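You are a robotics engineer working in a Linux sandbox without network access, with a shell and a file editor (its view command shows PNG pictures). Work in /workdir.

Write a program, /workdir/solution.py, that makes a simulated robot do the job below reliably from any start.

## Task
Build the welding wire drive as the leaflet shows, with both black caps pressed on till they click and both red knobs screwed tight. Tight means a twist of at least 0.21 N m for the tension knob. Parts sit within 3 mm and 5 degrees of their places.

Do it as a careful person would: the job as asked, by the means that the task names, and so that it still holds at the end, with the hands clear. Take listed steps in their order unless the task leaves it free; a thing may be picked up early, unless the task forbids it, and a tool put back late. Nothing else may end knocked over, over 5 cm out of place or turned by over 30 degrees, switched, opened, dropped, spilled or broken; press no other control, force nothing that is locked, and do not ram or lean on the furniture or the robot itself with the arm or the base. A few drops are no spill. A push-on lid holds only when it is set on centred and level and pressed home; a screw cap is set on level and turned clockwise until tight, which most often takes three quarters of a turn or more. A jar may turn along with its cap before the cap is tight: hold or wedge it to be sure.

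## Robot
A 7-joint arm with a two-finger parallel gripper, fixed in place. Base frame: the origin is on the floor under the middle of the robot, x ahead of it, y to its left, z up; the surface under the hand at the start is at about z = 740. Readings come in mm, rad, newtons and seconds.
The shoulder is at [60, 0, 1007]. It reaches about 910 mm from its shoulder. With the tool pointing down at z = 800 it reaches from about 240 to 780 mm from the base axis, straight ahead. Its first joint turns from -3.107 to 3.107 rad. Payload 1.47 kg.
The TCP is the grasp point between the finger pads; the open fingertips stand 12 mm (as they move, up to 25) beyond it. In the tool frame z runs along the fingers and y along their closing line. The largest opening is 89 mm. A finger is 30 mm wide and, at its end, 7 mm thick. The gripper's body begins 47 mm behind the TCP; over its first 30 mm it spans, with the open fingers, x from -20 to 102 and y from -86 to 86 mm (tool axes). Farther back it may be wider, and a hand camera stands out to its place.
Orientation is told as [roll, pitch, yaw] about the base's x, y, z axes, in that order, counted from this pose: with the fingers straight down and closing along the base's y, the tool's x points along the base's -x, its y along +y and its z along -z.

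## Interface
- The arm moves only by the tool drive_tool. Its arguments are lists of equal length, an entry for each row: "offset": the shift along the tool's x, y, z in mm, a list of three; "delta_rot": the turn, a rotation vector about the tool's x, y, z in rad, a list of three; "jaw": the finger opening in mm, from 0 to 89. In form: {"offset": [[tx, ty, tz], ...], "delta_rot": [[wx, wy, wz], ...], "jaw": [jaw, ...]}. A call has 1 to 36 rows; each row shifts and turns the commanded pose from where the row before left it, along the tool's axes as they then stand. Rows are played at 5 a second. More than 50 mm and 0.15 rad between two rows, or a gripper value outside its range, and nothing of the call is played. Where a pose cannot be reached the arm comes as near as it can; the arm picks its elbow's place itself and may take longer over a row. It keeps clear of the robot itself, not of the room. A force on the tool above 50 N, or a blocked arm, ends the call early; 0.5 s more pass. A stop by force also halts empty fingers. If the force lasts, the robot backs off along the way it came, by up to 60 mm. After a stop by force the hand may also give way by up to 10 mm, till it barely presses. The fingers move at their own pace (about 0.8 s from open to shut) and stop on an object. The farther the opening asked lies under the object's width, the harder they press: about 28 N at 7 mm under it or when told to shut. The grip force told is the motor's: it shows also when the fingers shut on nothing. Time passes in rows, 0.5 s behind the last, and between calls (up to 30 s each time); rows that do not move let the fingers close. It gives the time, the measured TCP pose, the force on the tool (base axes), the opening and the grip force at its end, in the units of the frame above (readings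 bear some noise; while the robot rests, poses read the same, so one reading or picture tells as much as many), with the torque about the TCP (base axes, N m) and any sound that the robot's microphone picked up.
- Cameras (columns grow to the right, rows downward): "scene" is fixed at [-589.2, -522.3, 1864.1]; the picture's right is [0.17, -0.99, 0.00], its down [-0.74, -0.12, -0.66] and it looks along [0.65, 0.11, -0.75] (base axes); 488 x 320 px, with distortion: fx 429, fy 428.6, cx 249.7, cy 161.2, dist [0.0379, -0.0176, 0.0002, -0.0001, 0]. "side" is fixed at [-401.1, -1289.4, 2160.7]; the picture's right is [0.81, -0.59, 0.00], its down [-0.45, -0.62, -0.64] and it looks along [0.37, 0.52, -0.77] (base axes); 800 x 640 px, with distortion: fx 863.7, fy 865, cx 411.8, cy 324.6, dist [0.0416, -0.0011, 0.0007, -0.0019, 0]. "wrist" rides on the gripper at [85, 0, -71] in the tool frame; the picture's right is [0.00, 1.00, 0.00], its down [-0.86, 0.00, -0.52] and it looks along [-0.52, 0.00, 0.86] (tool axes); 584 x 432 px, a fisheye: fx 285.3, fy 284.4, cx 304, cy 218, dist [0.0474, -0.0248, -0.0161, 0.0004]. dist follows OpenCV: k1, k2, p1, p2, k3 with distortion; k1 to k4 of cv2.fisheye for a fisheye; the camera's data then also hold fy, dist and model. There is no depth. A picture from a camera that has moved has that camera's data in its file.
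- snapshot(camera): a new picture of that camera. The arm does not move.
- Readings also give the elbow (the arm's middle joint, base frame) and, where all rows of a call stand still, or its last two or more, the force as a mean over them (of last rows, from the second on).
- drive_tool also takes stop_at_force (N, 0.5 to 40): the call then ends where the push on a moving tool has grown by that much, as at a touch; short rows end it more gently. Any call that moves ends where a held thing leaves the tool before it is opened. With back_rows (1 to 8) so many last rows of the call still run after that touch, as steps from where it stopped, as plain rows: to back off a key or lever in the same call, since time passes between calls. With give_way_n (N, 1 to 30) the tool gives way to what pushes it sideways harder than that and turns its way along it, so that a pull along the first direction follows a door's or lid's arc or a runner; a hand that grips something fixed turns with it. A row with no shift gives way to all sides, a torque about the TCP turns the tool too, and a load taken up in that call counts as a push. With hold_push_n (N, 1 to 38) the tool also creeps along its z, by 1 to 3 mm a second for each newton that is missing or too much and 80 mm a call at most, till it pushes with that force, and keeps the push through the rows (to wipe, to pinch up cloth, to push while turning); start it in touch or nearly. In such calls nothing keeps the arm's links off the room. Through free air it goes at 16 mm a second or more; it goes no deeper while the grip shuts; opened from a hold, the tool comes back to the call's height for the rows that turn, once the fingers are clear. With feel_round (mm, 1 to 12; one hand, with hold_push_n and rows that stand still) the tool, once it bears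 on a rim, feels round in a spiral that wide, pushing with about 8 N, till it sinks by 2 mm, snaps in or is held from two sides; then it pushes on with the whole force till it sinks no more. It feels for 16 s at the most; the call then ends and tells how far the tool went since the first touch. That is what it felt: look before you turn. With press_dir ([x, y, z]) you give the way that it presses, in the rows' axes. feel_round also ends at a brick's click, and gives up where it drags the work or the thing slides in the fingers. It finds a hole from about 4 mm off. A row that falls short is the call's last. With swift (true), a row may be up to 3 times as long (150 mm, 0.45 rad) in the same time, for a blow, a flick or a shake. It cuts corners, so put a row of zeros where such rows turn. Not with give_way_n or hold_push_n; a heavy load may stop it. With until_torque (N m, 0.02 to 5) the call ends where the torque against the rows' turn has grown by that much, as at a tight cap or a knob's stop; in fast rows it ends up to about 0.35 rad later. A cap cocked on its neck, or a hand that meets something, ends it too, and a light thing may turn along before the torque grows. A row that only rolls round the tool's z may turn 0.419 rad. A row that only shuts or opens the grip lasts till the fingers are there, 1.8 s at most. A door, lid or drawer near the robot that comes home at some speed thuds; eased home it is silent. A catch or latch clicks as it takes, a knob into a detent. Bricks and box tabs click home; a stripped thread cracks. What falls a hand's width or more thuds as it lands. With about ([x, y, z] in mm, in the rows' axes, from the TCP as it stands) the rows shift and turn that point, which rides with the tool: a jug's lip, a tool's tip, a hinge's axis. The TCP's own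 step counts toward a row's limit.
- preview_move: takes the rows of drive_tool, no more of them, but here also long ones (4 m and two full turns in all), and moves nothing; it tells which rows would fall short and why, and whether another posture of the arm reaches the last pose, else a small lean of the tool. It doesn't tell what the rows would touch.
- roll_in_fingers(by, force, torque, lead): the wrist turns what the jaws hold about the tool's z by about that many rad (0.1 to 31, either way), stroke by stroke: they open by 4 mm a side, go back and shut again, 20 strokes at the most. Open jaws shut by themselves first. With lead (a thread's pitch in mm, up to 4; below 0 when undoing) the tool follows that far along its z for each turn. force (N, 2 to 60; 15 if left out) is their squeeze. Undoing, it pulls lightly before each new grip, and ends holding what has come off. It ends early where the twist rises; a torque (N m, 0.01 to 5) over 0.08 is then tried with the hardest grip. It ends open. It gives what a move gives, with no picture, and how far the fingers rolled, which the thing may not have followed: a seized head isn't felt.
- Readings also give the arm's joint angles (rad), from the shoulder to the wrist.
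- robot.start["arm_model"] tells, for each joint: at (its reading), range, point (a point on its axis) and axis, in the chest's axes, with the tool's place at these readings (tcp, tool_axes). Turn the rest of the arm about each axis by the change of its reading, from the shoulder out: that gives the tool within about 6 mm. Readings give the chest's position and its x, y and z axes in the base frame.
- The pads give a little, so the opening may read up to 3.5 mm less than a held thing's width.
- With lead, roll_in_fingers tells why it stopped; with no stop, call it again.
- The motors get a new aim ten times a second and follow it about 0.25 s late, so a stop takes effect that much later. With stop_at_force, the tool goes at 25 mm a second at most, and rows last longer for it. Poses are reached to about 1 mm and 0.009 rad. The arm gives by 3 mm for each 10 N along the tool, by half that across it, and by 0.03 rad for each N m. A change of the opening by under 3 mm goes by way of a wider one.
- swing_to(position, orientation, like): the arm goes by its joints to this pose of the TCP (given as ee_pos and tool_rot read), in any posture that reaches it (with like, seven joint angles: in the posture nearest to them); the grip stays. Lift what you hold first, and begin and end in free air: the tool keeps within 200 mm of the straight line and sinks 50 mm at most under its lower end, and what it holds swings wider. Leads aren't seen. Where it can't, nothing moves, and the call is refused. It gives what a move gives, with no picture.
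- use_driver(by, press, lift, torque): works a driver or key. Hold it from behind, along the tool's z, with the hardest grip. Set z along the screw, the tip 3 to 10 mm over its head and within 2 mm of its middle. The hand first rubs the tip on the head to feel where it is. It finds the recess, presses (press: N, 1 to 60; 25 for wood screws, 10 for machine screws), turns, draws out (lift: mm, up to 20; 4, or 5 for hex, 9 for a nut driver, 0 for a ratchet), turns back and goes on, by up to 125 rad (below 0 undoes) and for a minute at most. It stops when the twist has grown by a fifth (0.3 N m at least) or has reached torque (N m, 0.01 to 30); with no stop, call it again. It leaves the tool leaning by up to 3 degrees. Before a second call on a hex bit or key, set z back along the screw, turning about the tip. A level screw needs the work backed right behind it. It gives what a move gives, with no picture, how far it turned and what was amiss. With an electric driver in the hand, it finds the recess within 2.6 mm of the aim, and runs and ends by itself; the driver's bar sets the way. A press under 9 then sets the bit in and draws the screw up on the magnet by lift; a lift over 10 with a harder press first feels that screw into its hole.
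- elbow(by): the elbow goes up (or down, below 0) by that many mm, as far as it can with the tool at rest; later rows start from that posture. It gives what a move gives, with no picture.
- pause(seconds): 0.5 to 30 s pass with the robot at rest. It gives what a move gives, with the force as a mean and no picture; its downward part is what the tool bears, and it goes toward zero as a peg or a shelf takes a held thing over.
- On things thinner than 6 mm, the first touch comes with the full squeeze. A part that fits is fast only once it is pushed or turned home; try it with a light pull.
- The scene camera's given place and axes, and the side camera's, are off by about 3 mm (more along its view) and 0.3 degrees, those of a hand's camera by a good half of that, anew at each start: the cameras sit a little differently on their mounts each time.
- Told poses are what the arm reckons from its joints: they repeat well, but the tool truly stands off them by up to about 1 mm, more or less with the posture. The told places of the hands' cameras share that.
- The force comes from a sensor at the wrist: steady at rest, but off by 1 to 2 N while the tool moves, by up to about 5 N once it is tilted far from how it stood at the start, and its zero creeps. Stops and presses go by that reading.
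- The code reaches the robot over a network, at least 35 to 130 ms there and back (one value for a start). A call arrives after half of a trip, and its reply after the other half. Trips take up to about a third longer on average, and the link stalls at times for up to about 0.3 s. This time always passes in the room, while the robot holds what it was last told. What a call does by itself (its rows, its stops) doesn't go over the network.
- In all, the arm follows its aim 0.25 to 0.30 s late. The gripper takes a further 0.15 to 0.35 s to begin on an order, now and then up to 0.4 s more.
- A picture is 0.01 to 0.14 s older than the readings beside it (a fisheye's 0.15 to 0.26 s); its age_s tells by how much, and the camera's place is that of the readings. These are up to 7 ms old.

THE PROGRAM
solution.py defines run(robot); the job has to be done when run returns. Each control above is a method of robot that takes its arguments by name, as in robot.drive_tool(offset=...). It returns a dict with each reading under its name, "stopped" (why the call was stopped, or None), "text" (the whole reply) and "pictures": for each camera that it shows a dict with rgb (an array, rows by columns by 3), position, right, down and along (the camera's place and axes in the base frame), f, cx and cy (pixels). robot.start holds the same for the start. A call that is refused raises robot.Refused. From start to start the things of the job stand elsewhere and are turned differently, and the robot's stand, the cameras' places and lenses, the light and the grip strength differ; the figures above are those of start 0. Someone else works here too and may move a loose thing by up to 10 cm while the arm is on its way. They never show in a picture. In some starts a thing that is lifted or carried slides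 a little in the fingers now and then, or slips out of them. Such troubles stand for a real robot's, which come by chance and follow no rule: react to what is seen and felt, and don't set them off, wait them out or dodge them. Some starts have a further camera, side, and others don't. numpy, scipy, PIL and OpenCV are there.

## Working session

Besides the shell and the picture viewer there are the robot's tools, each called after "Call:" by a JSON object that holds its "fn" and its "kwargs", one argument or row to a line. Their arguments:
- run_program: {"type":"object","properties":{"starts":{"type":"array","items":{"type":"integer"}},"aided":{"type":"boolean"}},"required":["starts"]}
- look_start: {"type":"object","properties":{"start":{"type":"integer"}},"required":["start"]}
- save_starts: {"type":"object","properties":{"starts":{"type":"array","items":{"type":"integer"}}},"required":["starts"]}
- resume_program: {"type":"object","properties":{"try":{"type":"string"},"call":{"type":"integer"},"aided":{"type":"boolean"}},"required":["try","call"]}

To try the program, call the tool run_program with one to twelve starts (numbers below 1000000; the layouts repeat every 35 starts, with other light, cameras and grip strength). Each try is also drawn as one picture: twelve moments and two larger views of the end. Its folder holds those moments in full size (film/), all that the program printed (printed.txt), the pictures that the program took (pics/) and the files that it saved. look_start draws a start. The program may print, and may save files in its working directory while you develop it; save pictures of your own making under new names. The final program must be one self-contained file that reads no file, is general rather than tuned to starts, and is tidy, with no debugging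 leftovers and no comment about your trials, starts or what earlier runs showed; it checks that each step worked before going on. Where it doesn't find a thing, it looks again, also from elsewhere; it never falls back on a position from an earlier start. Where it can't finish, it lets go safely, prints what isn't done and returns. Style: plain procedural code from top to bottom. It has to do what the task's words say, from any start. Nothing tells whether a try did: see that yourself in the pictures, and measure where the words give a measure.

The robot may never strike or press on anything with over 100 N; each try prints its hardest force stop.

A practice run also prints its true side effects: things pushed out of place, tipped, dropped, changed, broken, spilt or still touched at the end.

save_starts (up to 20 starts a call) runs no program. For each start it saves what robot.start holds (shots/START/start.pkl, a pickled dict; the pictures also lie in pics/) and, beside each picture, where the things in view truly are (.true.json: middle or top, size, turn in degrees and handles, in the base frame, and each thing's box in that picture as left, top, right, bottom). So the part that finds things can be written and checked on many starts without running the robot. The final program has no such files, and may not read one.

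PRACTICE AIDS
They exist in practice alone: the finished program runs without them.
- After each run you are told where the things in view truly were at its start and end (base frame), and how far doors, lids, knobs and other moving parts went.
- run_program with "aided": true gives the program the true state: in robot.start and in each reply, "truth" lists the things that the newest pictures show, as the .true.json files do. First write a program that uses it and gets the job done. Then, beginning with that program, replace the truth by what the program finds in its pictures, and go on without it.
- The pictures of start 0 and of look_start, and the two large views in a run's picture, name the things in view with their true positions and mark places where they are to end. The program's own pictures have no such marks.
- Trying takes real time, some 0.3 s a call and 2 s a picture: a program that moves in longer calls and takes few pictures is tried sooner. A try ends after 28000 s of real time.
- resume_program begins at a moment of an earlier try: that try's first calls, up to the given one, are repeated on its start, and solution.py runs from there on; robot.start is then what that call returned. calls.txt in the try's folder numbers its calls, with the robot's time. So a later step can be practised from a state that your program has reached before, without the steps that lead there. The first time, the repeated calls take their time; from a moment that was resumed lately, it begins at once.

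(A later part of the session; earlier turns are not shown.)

```bash
cd /workdir && wc -l dev/m_*.py && cat dev/build.sh && cat dev/m_head.py dev/m_dev.py dev/m_motion.py dev/m_tail.py
```

```text
  189 dev/m_cam.py
   30 dev/m_dev.py
   58 dev/m_head.py
  156 dev/m_motion.py
  203 dev/m_plan.py
  288 dev/m_see.py
    5 dev/m_tail.py
  355 dev/m_task.py
 1284 total
cd /workdir/dev && cat m_head.py m_dev.py m_motion.py m_cam.py m_see.py m_plan.py m_task.py $1 m_tail.py > ../solution.py && python3 -m py_compile ../solution.py
import itertools

import cv2
import numpy as np
from scipy.ndimage import gaussian_filter1d
from scipy.spatial.transform import Rotation

UP = np.array([0.0, 0.0, 1.0])
DOWN = np.diag([1.0, -1.0, -1.0])
TOOL_ZERO = np.diag([-1.0, 1.0, -1.0])
CAMERA = np.array([85.0, 0.0, -71.0])
CAMERA_AXES = np.array([[0.0, 1.0, 0.0], [-0.85599, 0.0, -0.517], [-0.517, 0.0, 0.85599]]).T
OPEN = 89.0
TABLE = 740.0
HOVER = 42.0
LEANS = (-0.49, -0.25, 0.0, 0.2, 0.35, 0.5, 0.65, 0.8, 0.92, 1.08)
PLATE_HEIGHT = 36.0
CELL = 3.0
CELLS = 680
WOOD, PALE, DARK, BRASS, RED, TEAL, BLUE, ANY = 1, 2, 4, 8, 16, 32, 64, 127
GREY = PALE | DARK

# Each part is a stack of prisms over its bottom centre: (length, width, bottom, top, end colours,
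# side colours, holes). Width 0 means round; a hole is (x, diameter, z).
SHAPES = {
    "wire guide": [(19.0, 7.0, 0.0, 10.5, BRASS, ANY - WOOD, []),
                   (29.0, 13.7, 10.5, 34.0, BRASS | PALE, BRASS | PALE, [])],
    "drive pinion": [(44.3, 0, 0.0, 9.8, GREY, DARK, [(0, 10.4, 0.0)]),
                     (21.5, 0, 9.8, 24.0, GREY, DARK, [(0, 10.4, 24.0)])],
    "roll gear": [(56.8, 0, 0.0, 9.8, GREY, GREY | WOOD, [(0, 10.7, 0.0)]),
                  (21.2, 0, 9.8, 25.0, GREY, GREY | WOOD, [(0, 10.7, 25.0)])],
    "feed roll": [(39.7, 0, 0.0, 14.2, GREY, ANY, [(0, 22.2, 0.0), (0, 22.2, 14.2)])],
    "roll cap": [(26.3, 0, 0.0, 16.2, GREY, DARK, [(0, 10.6, 0.0)])],
    "pressure arm": [(39.5, 0, 0.0, 13.0, GREY, ANY, []),
                     (85.5, 19.7, 16.5, 24.6, TEAL, TEAL | DARK,
                      [(x, 8.8, z) for x in (-31.9, 0, 31.9) for z in (16.5, 24.6)])],
    "tension knob": [(20.0, 0, 0.0, 8.0, ANY, ANY, [(0, 8.5, 0.0)]),
                     (29.3, 0, 8.0, 24.0, RED | PALE, RED, [(0, 8.5, 24.0)])],
}
COLOURS = {"wire guide": BRASS, "drive pinion": DARK, "roll gear": PALE, "feed roll": GREY, "roll cap": DARK,
           "pressure arm": TEAL, "tension knob": RED}
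# Height of the fingertips over the bottom of a part that stands upright.
GRIP_HEIGHTS = {"wire guide": 21.0, "drive pinion": 12.5, "roll gear": 12.5, "feed roll": 3.0, "roll cap": 3.0,
                "pressure arm": 15.3, "tension knob": 10.0}
# The base's frame has its origin in the middle of the plate's top. Prisms: (x, y, length, width, bottom, top).
BASE_PRISMS = [(0, 0, 250, 150, -36, 0), (17.5, 101, 156, 52, -36, 18), (116, 0, 70, 22, 0, 28), (0, -42, 10, 0, 0, 26)]
BASE_PRISMS += [(side * x, y, size, 0, 0, top) for side in (-1, 1)
                for x, y, size, top in ((45, -20.5, 10, 36), (13, 20.5, 13, 41), (77, 20.5, 13, 28), (77, 20.5, 8, 50))]
# The leaflet's steps in their order: the part, and the place of its bottom centre.
STEPS = [("wire guide", (0.0, 0.0, -9.5)), ("wire guide", (-99.9, 0.0, -9.5)), ("drive pinion", (0.0, -42.1, 0.0))]
STEPS += [(kind, (side * x, y, z)) for kind, x, y, z in (
    ("roll gear", 45.0, -20.45, 0.0), ("feed roll", 45.0, -20.45, 10.0), ("roll cap", 45.0, -20.45, 25.0),
    ("pressure arm", 45.0, 20.5, 11.3), ("tension knob", 77.0, 20.5, 35.8)) for side in (-1, 1)]
THREAD_LENGTH = 8.0
THREAD_PITCH = 1.25
KNOB_TORQUE = 0.3
job = {}

import pickle, time, sys
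np.set_printoptions(precision=2,suppress=True,linewidth=200)
LOGF=open('log.txt','w')
def lprint(*a): print(*a,file=LOGF,flush=True)
DEV={'n':0,'pics':[],'v':1}
def log(*a):
    lprint('[%d]'%DEV['n'],*[round(float(x),2) if isinstance(x,(float,np.floating)) else x for x in a])
KNOWN=('time','ee_pos','tool_rot','contact_force','ft_torque','grip_width','gripper_force','joint','elbow','chest','mean force')
def trace(r):
    DEV['n']+=1
    extra=[l for l in r['text'].split('\n') if not l.startswith(KNOWN)]
    extra=[l.replace("the force on the tool changed by as much as was asked; the commanded pose now lies on the row's line, as far along as the tool got",'touch') for l in extra]
    f=sys._getframe(2);names=[]
    while f and f.f_code.co_name!='run' and len(names)<4: names.append(f.f_code.co_name);f=f.f_back
    lprint('   .',DEV['n'],r['time'],'<'.join(n for n in names if n not in('play','move')),r['ee_pos'],'F',r['contact_force'],'T',r['ft_torque'],'w',r['grip_width'],r['gripper_force'],'q',np.array(r['joint angles']).round(1).tolist(),*extra)
def keep(r):
    p=r['pictures']['wrist'];DEV['truth']=r.get('truth')
    if 'heard' in r['text']: lprint('   . PIC',r['text'])
    DEV['n']+=1
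    f=sys._getframe(2)
    DEV['pics'].append(dict(n=DEV['n'],tag=f.f_code.co_name,pic={k:v for k,v in p.items() if k!='rgb'},png=cv2.imencode('.png',np.asarray(p['rgb']))[1],pose=job['pose'].copy(),w=job['reply']['grip_width'],mount=job['mount'].copy(),base=np.copy(job.get('base')),kind=job.get('kind'),truth=r.get('truth'),table=job['table']))
def dump():
    pickle.dump(DEV['pics'],open('log.pkl','wb'))

def show(p):
    s='%s %s up %s sc %.2f sh %.2f'%(p['kind'],middle_of(p).round(1),p['axes'][2].round(1),p.get('score',0),p.get('share',0))
    T=[t for t in DEV.get('truth') or [] if t['name']==p['kind']]
    if T:
        t=min(T,key=lambda t:np.linalg.norm(t['centre']-middle_of(p)));s+=' TRUE %s tilt %s'%((t['centre']-middle_of(p)).round(1),t['tilt'])
    return s
# ---------------------------------------------------------------- poses and motion
# A pose is (x, y, z, heading, lean_x, lean_y): the TCP, the direction of the hand's camera
# side, and the rotation vector by which the fingers lean away from straight down.

def turn(vector):
    return Rotation.from_rotvec(vector).as_matrix()


def turn_z(angle):
    return turn([0.0, 0.0, angle])


def wrap(angle, period=2 * np.pi):
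    return (angle + period / 2) % period - period / 2


def bearing(point):
    return np.arctan2(point[1] - job["shoulder"][1], point[0] - job["shoulder"][0])


def radius(point):
    return np.hypot(point[0] - job["shoulder"][0], point[1] - job["shoulder"][1])


def polar(angle, distance, z):
    return np.r_[job["shoulder"][:2] + distance * np.array([np.cos(angle), np.sin(angle)]), z]


def axes_of(pose):
    return turn([pose[4], pose[5], 0.0]) @ turn_z(pose[3]) @ DOWN


def hand_axes(heading, lean=0.0, toward=0.0):
    """Tool axes with the camera toward heading and the fingertips leaning toward a direction."""
    return turn(lean * np.array([np.sin(toward), -np.cos(toward), 0.0])) @ turn_z(heading) @ DOWN


def pose_of(point, axes):
    """The heading is kept within half a turn of the bearing, as the last joint is."""
    side = np.cross([0.0, 0.0, -1.0], axes[:, 2])
    size = np.linalg.norm(side)
    lean = side * np.arctan2(size, -axes[2, 2]) / max(size, 1e-9)
    x_axis = turn(-lean) @ axes[:, 0]
    heading = bearing(point) + wrap(np.arctan2(x_axis[1], x_axis[0]) - bearing(point))
    return np.r_[point, heading, lean[:2]]


def shifted(pose, shift):
    return pose + np.r_[shift, 0.0, 0.0, 0.0]


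def raised(pose, height):
    return shifted(pose, height * UP)


def tip_length(opening):
    """How far the fingertips stand beyond the TCP; the fingers swing on 55 mm links."""
    return np.sqrt(55.0 ** 2 - (opening / 2 - 9.0) ** 2) - 29.9


def wrist_of(pose):
    outward = turn([pose[4], pose[5], 0.0]) @ turn_z(bearing(pose))[:, 0]
    return pose[:3] - 246.8 * axes_of(pose)[:, 2] - 76.0 * outward


def reach_left(pose):
    """Millimetres by which the arm could stretch, or fold, farther at this pose."""
    wrist = wrist_of(pose)
    return min(648.8 - np.linalg.norm(wrist - job["shoulder"]), radius(wrist) - 110.0 - 130.0 * np.hypot(*pose[4:]))


def backed(pose, distance):
    return shifted(pose, -distance * axes_of(pose)[:, 2])


def note(reply):
    axes = Rotation.from_euler("xyz", reply["tool_rot"]).as_matrix() @ TOOL_ZERO
    job["pose"] = pose_of(np.array(reply["ee_pos"], float), axes)
    job["force"] = np.array(reply.get("mean force", reply["contact_force"]), float)
    job["reply"] = reply
    sounds = reply["text"].partition("heard:")[2].split("\n")[0]
    if "snap" in sounds or "pop" in sounds:
        job["clicked"] = sounds.rfind("snap") > sounds.rfind("pop")
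    trace(reply)#DEV
    return reply


def path_between(start, goal, step=40.0, angle=0.13):
    change = goal - start
    count = int(np.ceil(max(np.linalg.norm(change[:3]) / step, np.linalg.norm(change[3:]) / angle, 1)))
    return [start + change * (i + 1) / count for i in range(count)]


def play(poses, jaws=None, **options):
    """Drive through the poses, a row for each; tells whether all rows were played."""
    jaws = [job["jaw"]] * len(poses) if jaws is None else jaws
    for first in range(0, len(poses), 36):
        way = np.array([job["aim"]] + list(poses[first:first + 36]))
        axes = [axes_of(pose) for pose in way]
        reply = note(job["robot"].drive_tool(
            offset=[(a.T @ step[:3]).tolist() for a, step in zip(axes, np.diff(way, axis=0))],
            delta_rot=[Rotation.from_matrix(a.T @ b).as_rotvec().tolist() for a, b in zip(axes, axes[1:])],
            jaw=[float(jaw) for jaw in jaws[first:first + 36]], **options))
        job["aim"] = way[-1]
        if "row's line" in (reply["stopped"] or "") and "hold_push_n" not in options:
            line = np.vstack([np.linspace(a, b, 400) for a, b in zip(way, way[1:])])
            job["aim"] = line[np.linalg.norm((line - job["pose"]) * [1, 1, 1, 50, 50, 50], axis=1).argmin()]
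        elif reply["stopped"]:
            lose_aim()
        elif "hold_push_n" in options:
            job["aim"][2], job["fixes"] = job["pose"][2], 0
        if reply["stopped"]:
            return False
    return True


def lose_aim():
    """Rows count from the commanded pose, which a call has just changed by itself."""
    job["aim"], job["fixes"] = job["pose"].copy(), 0


def move(goal, step=40.0, angle=0.13, rest=0, **options):
    return play(path_between(job["aim"], goal, step, angle) + [goal] * rest, **options)


def fly(*goals, rest=0):
    """Move through free air; the readings there also tell where the commanded pose truly is."""
    poses = [pose for a, b in zip((job["aim"],) + goals, goals) for pose in path_between(a, b)
             if np.abs(b - a).max() > 1e-3]
    arrived = play((poses or [goals[-1]]) + [goals[-1]] * rest)
    if arrived and np.linalg.norm(job["pose"][:3] - job["aim"][:3]) > 1.3:
        arrived = play([job["aim"]] * 2)
    if arrived:
        job["fixes"] += 1
        log('err', (job['pose']-job['aim'])*[1,1,1,1000,1000,1000], job['fixes'])#DEV
        job["aim"] = job["aim"] + (job["pose"] - job["aim"]) / job["fixes"]
    return arrived


def set_jaw(opening):
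    job["jaw"] = float(np.clip(opening, 0.0, OPEN))
    play([job["aim"]])
    return job["reply"]["grip_width"]


def swing(goal):
    """Go by the joints into the posture with the elbow up."""
    like = [bearing(goal), 0.0, 0.0, 2.0, 0.0, 1.0, bearing(goal) - goal[3]]
    angles = Rotation.from_matrix(axes_of(goal) @ TOOL_ZERO).as_euler("xyz")
    reply = note(job["robot"].swing_to(position=goal[:3].tolist(), orientation=angles.tolist(),
                                       like=[float(q) for q in like]))
    job["aim"], job["fixes"] = goal.copy(), 20
    if reply["stopped"]:
        lose_aim()


run_real=run
def run(robot):
    t0=time.process_time()
    try: run_real(robot)
    finally: dump();log('cpu',time.process_time()-t0)
```

```bash
cd /workdir && cat dev/m_task.py
```

```text
# ---------------------------------------------------------------- getting to know the table

def lookout(angle, distance, lean):
    return pose_of(polar(angle, distance, job["table"] + 305), hand_axes(angle, lean, angle))


def straighten_arm():
    """Go back to the usual posture if leaning has wound the arm up."""
    joints = job["reply"]["joint angles"]
    if max(abs(joints[2]), abs(joints[4])) > 1.0:
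        fly(lifted(job["aim"], job["table"] + 150), lifted(job["aim"], job["table"] + 340, 560))
        swing(lifted(lookout(bearing(job["aim"]), 450, 0.0), job["table"] + 340))


def sweep(middle):
    """Pictures of the near and the far side of the table, to both sides as far as it goes within reach.

    Each sweep looks from other places than the one before it.
    """
    views, variant = [], job["sweeps"] % 3
    job["sweeps"] += 1
    for side in (1, -1):
        for count in range(side < 0, 6):
            angle = middle + side * count * 0.45 + (0.0, 0.15, -0.15)[variant]
            ahead = np.array([polar(angle, distance, job["table"]) for distance in range(300, 850, 10)])
            wood = [sample(view["colours"], project(ahead, view), cv2.INTER_NEAREST) == WOOD for view in views]
            if count and (np.any(wood, axis=0).sum() < 8 or abs(angle) > 2.2):
                break
            for distance, lean in ((530 + 35 * variant, 0.54), (430 - 25 * variant, 0.15))[::1 if count % 2 else -1]:
                travel(lookout(angle, distance, lean))
                views.append(look())
    return views


def look_around(point):
    """Four close pictures of a point, from different sides."""
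    views, middle = [], bearing(point)
    job["jaw"] = OPEN
    for spin, lean in ((-1.9, 0.0), (0.0, 0.4), (0.0, -0.25), (1.9, 0.0)):
        axes = hand_axes(middle + spin, lean, middle)
        pose = lifted(pose_of(point - axes @ (CAMERA + 215 * CAMERA_AXES[:, 2]), axes), job["table"] + 150)
        while clearance(hand_points(pose, OPEN), obstacles()) < 8 and radius(pose) > 400:
            pose = lifted(pose, pose[2] + 3, radius(pose) - 10)
        travel(pose)
        views.append(look())
    return views


def calibrate():
    """Four close views of the plate give the base's place and the true mount of the hand's camera."""
    views = look_around(job["base"][:3])
    spread = [5, 5, 5, 0.05, 2, 2, 3, 0.004, 0.004, 0.004, 0.003]
    values, share = fit_base(views, job["base"], spread, (9, 7, 4, 2, 2), not job["built"])
    log('calib', values[:4], values[4:7], values[7:] * 1000, share)#DEV
    if share > 0.55:
        job.update(base=values[:4], mount=values[4:], table=values[2] - PLATE_HEIGHT, calibrated=True)
    return share > 0.55


def note_bystanders(views):
    job["bystanders"] = []
    score, holder = find_holder(views)
    log('holder', score, holder)#DEV
    if score > 0.6:
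        edges = rectangle_edges(0, 0, 139.5, 59.6, 0, 4)
        near = views_on(holder[:3], views)
        holder = fit_edges(lambda place, _: [(view, on_base(edges[:, :3], place), edges[:, 3:] @ turn_z(place[3]).T)
                                             for view in near or views], holder, [5, 5, 0.01, 0.1], (5, 3, 2))[0]
        job["bystanders"].append((holder[:3], turn_z(holder[3]), (140, 60, -16, 1)))
    score, leaflet = find_leaflet(views)
    log('leaflet', score, leaflet)#DEV
    if score > 0.7:
        axes = turn_z(leaflet[3]) @ turn([-0.45, 0, 0])
        job["bystanders"].append((leaflet[:3] + axes @ [0, 80, 0], axes, (436, 176, -60, 300)))


def note_parts(views):
    """Keep the surest finds, as many of each kind as are still to be fitted."""
    wanted = [step[0] for step in STEPS if step not in job["built"]]
    found = [part for kind in set(wanted) for part in find_parts(kind, views, job["table"])]
    job["parts"] = []
    for part in sorted(found, key=merit, reverse=True):
        apart = all(np.linalg.norm(middle_of(part) - middle_of(other)) > 18 for other in job["parts"])
        if part["kind"] in wanted and apart and is_sure(part):
            wanted.remove(part["kind"])
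            job["parts"].append(part)
            log(' found', show(part))#DEV
    log('missing', wanted)#DEV


def is_sure(part):
    """Round parts on their side have to match better, since the plugs on the table resemble them."""
    if is_round(part["kind"]) and abs(part["axes"][2, 2]) < 0.7:
        return merit(part) > 1.12
    return merit(part) > 0.98 or (part["score"] > 0.4 and part["share"] > 0.72)


def survey():
    """Look over the whole table for the base, the loose parts and what else stands there."""
    job["jaw"] = OPEN
    views = sweep(bearing(job["base"] if job["calibrated"] else job["aim"]))
    score, base = find_base(views)
    base, share = fit_base(views_on(base[:3], views) or views, base, [5, 5, 2, 0.05], (6, 4, 2), not job["built"])
    log('base', score, base, share)#DEV
    if share < 0.35:
        return False
    moved = not job["calibrated"] or np.linalg.norm(on_base([100, 0, 0], base) - on_base([100, 0, 0])) > 5
    note_bystanders(views)
    if moved:
        job["base"] = base
        if not calibrate():
            return False
    views = [without_base(mounted(view, job["mount"])) for view in views]
    note_parts(views)
    job["bare"] = share_of(WOOD, chart(views, job["table"])) > 0.5
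    return True


# ---------------------------------------------------------------- handling parts

def is_holding(grasp):
    reply = job["reply"]
    return grasp["width"] - 8 < reply["grip_width"] < grasp["opening"] - 2 and reply["gripper_force"] > 6


def let_go(opening):
    set_jaw(opening)
    fly(backed(job["aim"], HOVER), rest=1)


def look_again(part):
    """The part as a picture from just above it shows it, or None if it is no longer there."""
    view = look()
    if "stray" in part:
        seen = dict(fit_part(part, [view], [1, 1, 0.1, 0.005, 0.005, 0.01], (4, 2)), stray=True)
        return seen if seen["share"] > 0.25 else None
    seen = identify(part["kind"], middle_of(part), [without_base(view)], job["table"])
    return seen if seen and is_sure(seen) else None


def hover_over(part, aside):
    """Bring the open fingers over the part, looking till they stand right; gives the grasp or None."""
    grasp = best_grasp(part, aside)
    for _ in range(4):
        log('grasp', grasp["pose"], grasp["cost"], grasp.get("opening"), grasp.get("direct"))#DEV
        if grasp["cost"] > 200:
            return None
        job["jaw"], hover = grasp["opening"], backed(grasp["pose"], HOVER)
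        near = np.linalg.norm((hover - job["aim"]) * [1, 1, 1, 150, 150, 150]) < 25
        arrived = fly(hover, rest=1) if near else travel(hover)
        part = arrived and look_again(part)
        log(' hover', show(part) if part else None)#DEV
        if not part:
            return None
        grasp = best_grasp(part, aside, grasp["pose"])
        if np.linalg.norm((backed(grasp["pose"], HOVER) - hover) * [1, 1, 1, 60, 150, 150]) < 7:
            return grasp if grasp["cost"] < 200 else None
    return None


def pick_up(grasp):
    """Go down from the hover, grip and lift; tells whether the part came along."""
    job["jaw"], job["last_held_at"] = grasp["opening"], grasp["pose"][:3]
    fly(backed(grasp["pose"], HOVER - 6))
    move(grasp["pose"], rest=1, stop_at_force=6)
    if np.linalg.norm(job["pose"][:3] - grasp["pose"][:3]) > 3:
        log('BLOCKED')#DEV
        fly(backed(grasp["pose"], HOVER))
        return False
    grasp["held"]["at"] += (grasp["pose"][:3] - job["pose"][:3]) @ axes_of(job["pose"]) * [1, 0, 1]
    set_jaw(grasp["width"] - 12)
    up = raised(backed(job["aim"], HOVER / 2), HOVER / 2)
    if is_holding(grasp) and move(up, stop_at_force=15) and is_holding(grasp):
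        return True
    log('EMPTY')#DEV
    let_go(grasp["opening"])
    return False


def carry(grasp, goal):
    arrived = travel(goal)
    job["last_held_at"] = job["pose"][:3]
    if not is_holding(grasp): log('DROPPED')#DEV
    return arrived and is_holding(grasp)


def set_down(grasp):
    """Put the held part on a free spot of the table and note it there; tells whether that worked."""
    spot, kind = best_set_down(grasp), grasp["held"]["kind"]
    log('set down', spot["pose"], spot["cost"])#DEV
    if not carry(grasp, raised(spot["pose"], 40)) and is_holding(grasp):
        carry(grasp, raised(spot["pose"], 40))
    if is_holding(grasp):
        move(raised(spot["pose"], -12), step=5, stop_at_force=4)
    held = is_holding(grasp)
    let_go(grasp["opening"] + 4)
    if held:
        axes = max(itertools.chain(*ways_to_rest(kind)), key=lambda way: np.sum(way * spot["part"]["axes"] * [1, 1, 4]))
        job["parts"].insert(0, resting(kind, middle_of(spot["part"]), axes, job["table"]))
    straighten_arm()
    return held


def check_hold(grasp, view):
    """See whether the part has slid in the fingers; tells whether it is still level enough for fitting."""
    axes, expected = axes_of(view["pose"]), in_room(grasp["held"], view["pose"])
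    steady = fit_part(expected, [view], [0.1, 0.1, 0.1, 0.001, 0.004, 0.002], (2, 2), axes)
    guesses = [nudged(expected, np.array([x, 0, 0, 0, tilt, 0]), axes) for x in (-8, -4, 0, 4, 8) for tilt in (-0.2, 0, 0.2)]
    slid = max((fit_part(guess, [view], [3, 0.2, 1, 0.002, 0.1, 0.004], (5, 3, 2), axes) for guess in guesses),
               key=lambda part: part["share"] + part["score"])
    log(' held', (slid["at"] - expected["at"]) @ axes * (slid["share"] > steady["share"] + 0.15), np.degrees((axes.T @ slid["axes"])[0, 2]) * (slid["share"] > steady["share"] + 0.15), show(slid), 'steady %.2f %.2f' % (steady["score"], steady["share"]), (middle_of(slid) - middle_of(expected)).round(1))#DEV
    if slid["share"] > steady["share"] + 0.15:
        grasp["held"] = in_hand(slid, view["pose"])
    return max(slid["share"], steady["share"]) > 0.25 and abs(grasp["held"]["axes"][0, 2]) < 0.09


def track_base(view):
    base, share = fit_base([view], job["base"], [2, 2, 0.5, 0.01], (6, 3, 2), False)
    log(' base', base - job["base"], share)#DEV
    if share > 0.45:
        job["base"] = base
    return share > 0.45


def lower_onto(grasp, goal, margin):
    """Lower the held part to the goal's height, feeling for the way in where it sits up."""
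    for attempt in range(7):
        if attempt % 2:
            play([job["aim"]] * 2, hold_push_n=10, feel_round=3)
            lose_aim()
            log(' FELT', job["pose"][:3] - goal[:3])#DEV
        else:
            move(raised(job["aim"], goal[2] - 4 - job["aim"][2]), stop_at_force=5)
            log(' over seat', job["pose"][:3] - goal[:3])#DEV
        if job["pose"][2] - goal[2] < margin or not job["reply"]["stopped"] or not is_holding(grasp):
            break
    return job["pose"][2] - goal[2] < margin and is_holding(grasp)


def press_cap(step):
    """Press the cap with shut fingers till it is heard to click; fingers that grip it could pull it off again."""
    top = np.r_[on_base(step[1]) + UP * (height_of(step[0]) + tip_length(0)), job["aim"][3:]]
    for force in (14, 24, 34):
        if job["clicked"]:
            break
        fly(raised(top, 10))
        set_jaw(0)
        move(raised(top, -20), stop_at_force=force)
        fly(raised(top, 10), rest=1)
    job["jaw"] = 40.0
    fly(raised(top, HOVER - 10), rest=3)
    return job["clicked"]


def screw_knob():
    for _ in range(6):
        reply = note(job["robot"].roll_in_fingers(by=31, force=15, torque=KNOB_TORQUE, lead=THREAD_PITCH))
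        lose_aim()
        if "rose to the torque" in reply["text"]:
            return True
    return False


def is_at_seat(part, step):
    return np.linalg.norm(part["at"] - seated(step)["at"]) < 3.0 and part["axes"][2, 2] > np.cos(np.radians(5))


def is_in_place(step, views):
    part = fit_part(seated(step), views, [0.3, 0.3, 3, 0.02, 0.02, 0.01], (5, 3, 2))
    log(' placed', part["at"] - seated(step)["at"], np.degrees(np.arccos(part["axes"][2, 2])), show(part))#DEV
    return part["share"] > 0.35 and is_at_seat(part, step)


def fit_on(step, grasp, heading):
    """Carry the part to its place, lower it on and fasten it; tells whether it sits there."""
    kind, seat = step
    axes = hand_axes(heading)
    above = pose_of(on_base([seat[0], seat[1], 66.0]) - axes @ grasp["held"]["at"], axes)
    view = carry(grasp, above) and look()
    if view and track_base(view) and check_hold(grasp, view):
        goal = pose_of(on_base(seat) + UP * THREAD_LENGTH * (kind == "tension knob") - axes @ grasp["held"]["at"], axes)
        above, job["clicked"] = np.r_[goal[:2], above[2] - 4, goal[3:]], False
        if fly(above) and lower_onto(grasp, goal, 5.0 if kind == "roll cap" else 2.5):
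            job["fast"] = kind != "tension knob" or screw_knob()
            let_go(max(grasp["width"] + 8, job["reply"]["grip_width"]))
            job["fast"] = press_cap(step) if kind == "roll cap" else job["fast"]
            view = look()
            return track_base(view) and is_in_place(step, [view])
        log('JAMMED')#DEV
        if not move(raised(job["aim"], above[2] - job["aim"][2]), stop_at_force=20):
            let_go(grasp["width"] + 8)
    if is_holding(grasp):
        set_down(grasp)
    return False


def next_part(kind):
    """Take a part of this kind off the list of loose ones, looking for it anew where things have changed."""
    wanted = sum(step[0] == kind and step not in job["built"] for step in STEPS)
    for _ in range(3):
        if job["stale"] or not any(part["kind"] == kind for part in job["parts"]):
            job["stale"] = not survey()
        places = [i for i, part in enumerate(job["parts"]) if part["kind"] == kind]
        if job["stale"]:
            continue
        if len(places) < wanted and job["last_held_at"] is not None:
            point = np.r_[job["last_held_at"][:2], job["base"][2] + 15 * (job["sweeps"] % 3)]
            stray = find_stray(kind, point, look_around(point), obstacles())
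            log('STRAY', stray and show(stray))#DEV
            if stray:
                return dict(stray, stray=True)
        if places:
            return job["parts"].pop(places[0])
    return None


def build_step(step):
    """Bring one part to its place, trying again after mishaps; tells whether it sits there."""
    kind = step[0]
    job["last_held_at"], job["fast"] = None, kind not in ("roll cap", "tension knob")
    for attempt in range(14):
        log('=====', step, attempt)#DEV
        job["kind"] = kind#DEV
        part = next_part(kind)
        if part is None or (is_at_seat(part, step) and job["fast"]):
            return part is not None
        heading = seat_heading(step)
        grasp = hover_over(part, -finger_shift(kind) @ turn_z(heading)[:, 0])
        if not grasp or not pick_up(grasp):
            job["stale"] = True
        elif not grasp["direct"]:
            job["stale"] = not set_down(grasp)
        elif fit_on(step, grasp, heading):
            return True
        else:
            job["stale"] = True
    return False


def run(robot):
    job.update(robot=robot, shoulder=np.array(robot.start["chest position"]) + [60.0, 0.0, 0.0], table=TABLE, jaw=OPEN,
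               mount=np.zeros(7), wood=[0.19, -0.29, 4.9], base=None, calibrated=False, stale=True, sweeps=0,
               parts=[], built=[], bystanders=[])
    note(robot.start)
    DEV['n'] = 0#DEV
    lose_aim()
    fly(lifted(job["aim"], TABLE + 340))
    swing(lifted(lookout(bearing(job["aim"]), 430, 0.15), TABLE + 340))
    for step in STEPS:
        if not build_step(step):
            break
        job["built"].append(step)
    travel(lookout(bearing(job["base"]), 450, 0.5))
    look()
    print("built", len(job["built"]))
```

```bash
cd /workdir && cat dev/m_plan.py
```

```text
# ---------------------------------------------------------------- keeping clear of things

def prisms_of(part):
    return [(part["at"], part["axes"], shape[:4]) for shape in SHAPES[part["kind"]]]


def seated(step, lift=0.0):
    return part_at(step[0], on_base(step[1]) + lift * UP, turn_z(job["base"][3]))


def obstacles():
    if job["base"] is None:
        return []
    prisms = [(on_base([x, y, 0]), turn_z(job["base"][3]), shape) for x, y, *shape in BASE_PRISMS]
    for part in job["parts"] + [seated(step) for step in job["built"]]:
        prisms += prisms_of(part)
    return prisms + job["bystanders"]


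def hand_points(pose, opening):
    """Points that fill the fingers, the gripper, its camera and the wrist."""
    half, tip = opening / 2, tip_length(opening)
    local = [box_points((-20, 40), (-62, 62), (-77, -47), (5, 9, 2)), box_points((-38, 50), (-62, 62), (-150, -80), (5, 7, 4)),
             box_points((50, 104), (-24, 24), (-100, -56), (5, 4, 3))]
    local += [circle_edges(0, 0, 50, z, 12)[:, :3] for z in (-170, -210, -250, -290)]
    for side in (-1, 1):
        local.append(box_points((-15, 15), (side * half, side * (half + 8)), (tip - 36, tip), (7, 2, 6)))
        local.append(box_points((-20, 20), (side * half, side * (half + 26)), (tip - 52, tip - 39), (7, 5, 2)))
        local.append(box_points((-20, 20), (side * (half + 30), side * (half + 42)), (-77, tip - 56), (4, 2, 3)))
    wrist = wrist_of(pose) + 58 * np.vstack([np.eye(3), -np.eye(3)])
    return np.vstack([np.vstack(local) @ axes_of(pose).T + pose[:3], wrist])


def clearance(points, prisms):
    gaps = [prism_distance((points - at) @ axes, *shape).min() for at, axes, shape in prisms]
    return min(gaps + [8 * (points[:, 2].min() - job["table"] - 0.5)])


def in_hand(part, pose):
    return part_at(part["kind"], (part["at"] - pose[:3]) @ axes_of(pose), axes_of(pose).T @ part["axes"])


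def in_room(held, pose):
    return part_at(held["kind"], pose[:3] + axes_of(pose) @ held["at"], axes_of(pose) @ held["axes"])


def trouble(pose, opening, prisms):
    """A cost for working at this pose: 0 with ample room and reach, over 100 where it can't be done."""
    poses = [pose, backed(pose, HOVER)]
    reach = min(reach_left(each) for each in poses)
    if reach < 2 or abs(pose[3] - bearing(pose)) > 2.8:
        return 1000.0
    room = min(clearance(hand_points(each, opening), prisms) for each in poses)
    return 1.5 * max(15 - reach, 0) + 0.1 * max(15 - room, 0) + 4 * max(4.5 - room, 0) + 100 * (room < 0)


def cheapest(options, extra):
    """The option whose own "cost" plus its extra cost is least; the extra is worked out only as needed."""
    best = {"cost": np.inf, "pose": job["pose"]}
    for option in sorted(options, key=lambda each: each["cost"]):
        if option["cost"] >= best["cost"] - 0.05:
            break
        best = min(best, dict(option, cost=option["cost"] + extra(option)), key=lambda each: each["cost"])
    return best


def closings_of(part):
    """Where the fingers can close on the part: (centre, level direction, width, twist that closing undoes)."""
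    x_axis, y_axis, z_axis = part["axes"].T
    upright, closings = z_axis[2] > 0.98, []
    prisms = SHAPES[part["kind"]]
    length, width, bottom, top = (prisms[-1] if upright else max(prisms, key=lambda shape: shape[1] or shape[0]))[:4]
    if width:
        closings += [(y_axis, width, twist) for twist in ((0.0, -0.4, 0.4, -0.8, 0.8) if upright else (0.0,))]
        closings += [(x_axis, length + 1, twist) for twist in ((0.0, -0.4, 0.4) if upright else (0.0,))]
    elif abs(z_axis[2]) > 0.9:
        closings += [(turn_z(bearing(part["at"]) + i * np.pi / 12)[:, 1], length, 0.0) for i in range(12)]
    else:
        closings += [(np.cross(z_axis, UP), length, 0.0), (z_axis, top - bottom, 0.0)]
    if part["kind"] == "pressure arm" and not upright:
        closings, top = [(y_axis, length, 0.0), (z_axis, 26.0, 0.0)], height_of(part["kind"])
    centre = part["at"] + z_axis * (bottom + top) / 2
    return [(centre,) + closing for closing in closings if abs(closing[0][2]) < 0.72 and closing[1] < 70]


def righting_of(held, lean):
    """How the hand, heading along x, has to lean to set the held part down as near to upright as it can."""
    x, y, z = held["axes"][:, 2]
    needed = np.arctan2(x, -z)
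    if held["kind"] == "feed roll":
        needed = wrap(needed - 0.3, np.pi) + 0.3
    leans = [wrap(needed + quarters * np.pi / 2) for quarters in (0, 1, -1, 2)] if abs(y) < 0.7 else [lean]
    lean = min(leans, key=lambda each: max(abs(each - np.clip(each, LEANS[0], LEANS[-1])), 0.1))
    axes = hand_axes(0.0, np.clip(lean, LEANS[0], LEANS[-1]))
    _, y, z = axes @ held["axes"][:, 2]
    return turn([np.clip(np.arctan2(y, abs(z)), -0.55, 0.55) * np.sign(z + 0.7), 0.0, 0.0]) @ axes


def grasps_of(part, aside):
    """Ways to take the part. A "direct" one serves for fitting it; after any other it is set down anew."""
    kind, upright = part["kind"], part["axes"][2, 2] > 0.98
    floor, top = np.sort(corners_of(part)[:, 2])[[0, -1]]
    for (centre, across, width, twist), side, lean in itertools.product(closings_of(part), (-1, 1), LEANS):
        heading = np.arctan2(across[1], across[0]) + side * np.pi / 2 + twist
        axes = hand_axes(heading, lean, heading)
        direct = upright and not lean and not twist and width > 15
        lowest = floor + (GRIP_HEIGHTS[kind] if direct or kind != "wire guide" else 10.0) if upright else max(floor + 3, centre[2] - 14)
        for tips in np.arange(lowest, max(top - 5, lowest + 1), 5.0)[:3]:
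            pad = np.r_[centre[:2], tips + 10 * np.cos(lean) + 15 * abs(np.sin(lean))]
            pose = pose_of(pad - axes @ [aside * direct, 0, tip_length(width) - 10], axes)
            held = in_hand(nudged(part, np.array([0, 0, 0, 0, 0, twist])), pose)
            righting = righting_of(held, lean)
            gain = (righting @ held["axes"])[2, 2] - part["axes"][2, 2]
            cost = 0.5 * abs(pose[3] - bearing(pose)) + 0.8 * (tips - lowest) + 20 * abs(across[2])
            cost += 0 if direct else 12 + 5 * abs(lean) + 20 * abs(twist) + 30 * (part["axes"][2, 2] < 0.7 and gain < 0.3)
            for spare in (14, 8):
                yield {"pose": pose, "width": width, "opening": width + spare + 45 * abs(twist), "held": held,
                       "direct": direct, "righting": righting, "cost": cost + 2 * (spare < 14)}


def best_grasp(part, aside=0.0, near=None):
    prisms, grasps = obstacles(), list(grasps_of(part, aside))
    for grasp in grasps if near is not None else []:
        grasp["cost"] += min(20 * np.linalg.norm(grasp["pose"][3:] - near[3:]), 4)
    return cheapest(grasps, lambda grasp: trouble(grasp["pose"], grasp["opening"], prisms))


def best_set_down(grasp):
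    """A free spot of the table, and the hand's pose there, from which the held part is easily taken again."""
    points, prisms, held = map_points(job["table"]), obstacles(), grasp["held"]
    distance = np.linalg.norm(points[..., :2] - job["shoulder"][:2], axis=2)
    room = CELL * cv2.distanceTransform(job["bare"].astype(np.uint8), cv2.DIST_L2, 5)
    value = np.minimum(room, 70) - 0.03 * np.linalg.norm(points - job["pose"][:3], axis=2)
    value[(distance < 360) | (distance > 680)] = -1000
    options = []
    for _ in range(12):
        cell = np.unravel_index(value.argmax(), value.shape)
        for spin in np.arange(-5, 6) * np.pi / 6:
            heading = bearing(points[cell]) + spin
            axes = turn_z(heading) @ grasp["righting"]
            part = resting(held["kind"], points[cell], axes @ held["axes"], job["table"])
            options.append({"part": part, "pose": pose_of(part["at"] - axes @ held["at"], axes),
                            "cost": 0.2 * (70 - value[cell]) + abs(spin - job["pose"][3] + bearing(job["pose"]))})
        value[np.linalg.norm(points - points[cell], axis=2) < 50] = -1000

    def extra(option):
        cost = trouble(option["pose"], grasp["opening"], prisms)
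        cost += 5 * max(15 - clearance(corners_of(option["part"]) + 3 * UP, prisms), 0)
        return cost if cost > 100 else cost + best_grasp(option["part"])["cost"]

    return cheapest(options, extra)


def seat_heading(step):
    """The heading in which the hand has most room at the part's place."""
    kind, at = step[0], on_base(step[1])
    width = SHAPES[kind][-1][1 if kind == "pressure arm" else 0]
    if is_round(kind):
        headings = bearing(at) + np.arange(-10, 11) * np.pi / 12
    else:
        headings = job["base"][3] + np.pi / 2 * (kind == "wire guide") + np.array([0, np.pi])
    grip = at + UP * (GRIP_HEIGHTS[kind] + tip_length(width)) + finger_shift(kind)
    poses, prisms = [pose_of(grip, hand_axes(heading)) for heading in headings], obstacles()
    options = [{"pose": pose, "cost": 0.5 * abs(pose[3] - bearing(pose))} for pose in poses]
    return cheapest(options, lambda option: trouble(raised(option["pose"], 2), width + 8, prisms))["pose"][3]


def finger_shift(kind):
    """Guides are held off their middle, so that the fingers pass the pins beside the slots."""
    return turn_z(job["base"][3]) @ [0.0, -5.0 * (kind == "wire guide"), 0.0]


def lifted(pose, z, farthest=2000.0):
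    """The pose raised to at least z, and drawn in as far as the arm's reach asks."""
    pose = np.r_[polar(bearing(pose), min(radius(pose), farthest), max(pose[2], z)), pose[3:]]
    while reach_left(pose) < 8 and radius(wrist_of(pose)) > 400:
        pose[:3] = polar(bearing(pose), radius(pose) - 2, pose[2])
    return pose


def route_to(goal):
    """Up, round the robot and down; nearer to the robot or higher where something tall is in the way."""
    start, prisms, routes = job["aim"], obstacles(), []
    for height, farthest in ((150, 2000), (150, 600), (150, 480), (220, 420), (330, 420)):
        z = job["table"] + height
        ends = [lifted(pose, z, farthest + 150 * np.hypot(*pose[4:])) for pose in (start, goal)]
        ends = [np.r_[bearing(end), radius(end), end[2:]] for end in ends]
        count = 2 + int(np.abs((ends[1] - ends[0]) * [1, 0, 0, 0, 1, 1]).max() / 0.3)
        arc = [lifted(np.r_[polar(*place[:3]), place[3:]], z) for place in np.linspace(*ends, count)]
        route = [lifted(start, job["table"] + 150)] + arc + [lifted(goal, job["table"] + 150)]
        room = min(clearance(hand_points(pose, job["jaw"] + 12), prisms)
                   for a, b in zip(route, route[1:]) for pose in path_between(a, b, 40, 0.25))
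        routes.append((room, route + [goal]))
        if room > 20:
            break
    log('route', len(routes), room)#DEV
    return max(routes, key=lambda entry: round(entry[0]))[1]


def travel(goal):
    return fly(*route_to(goal), rest=1)
```

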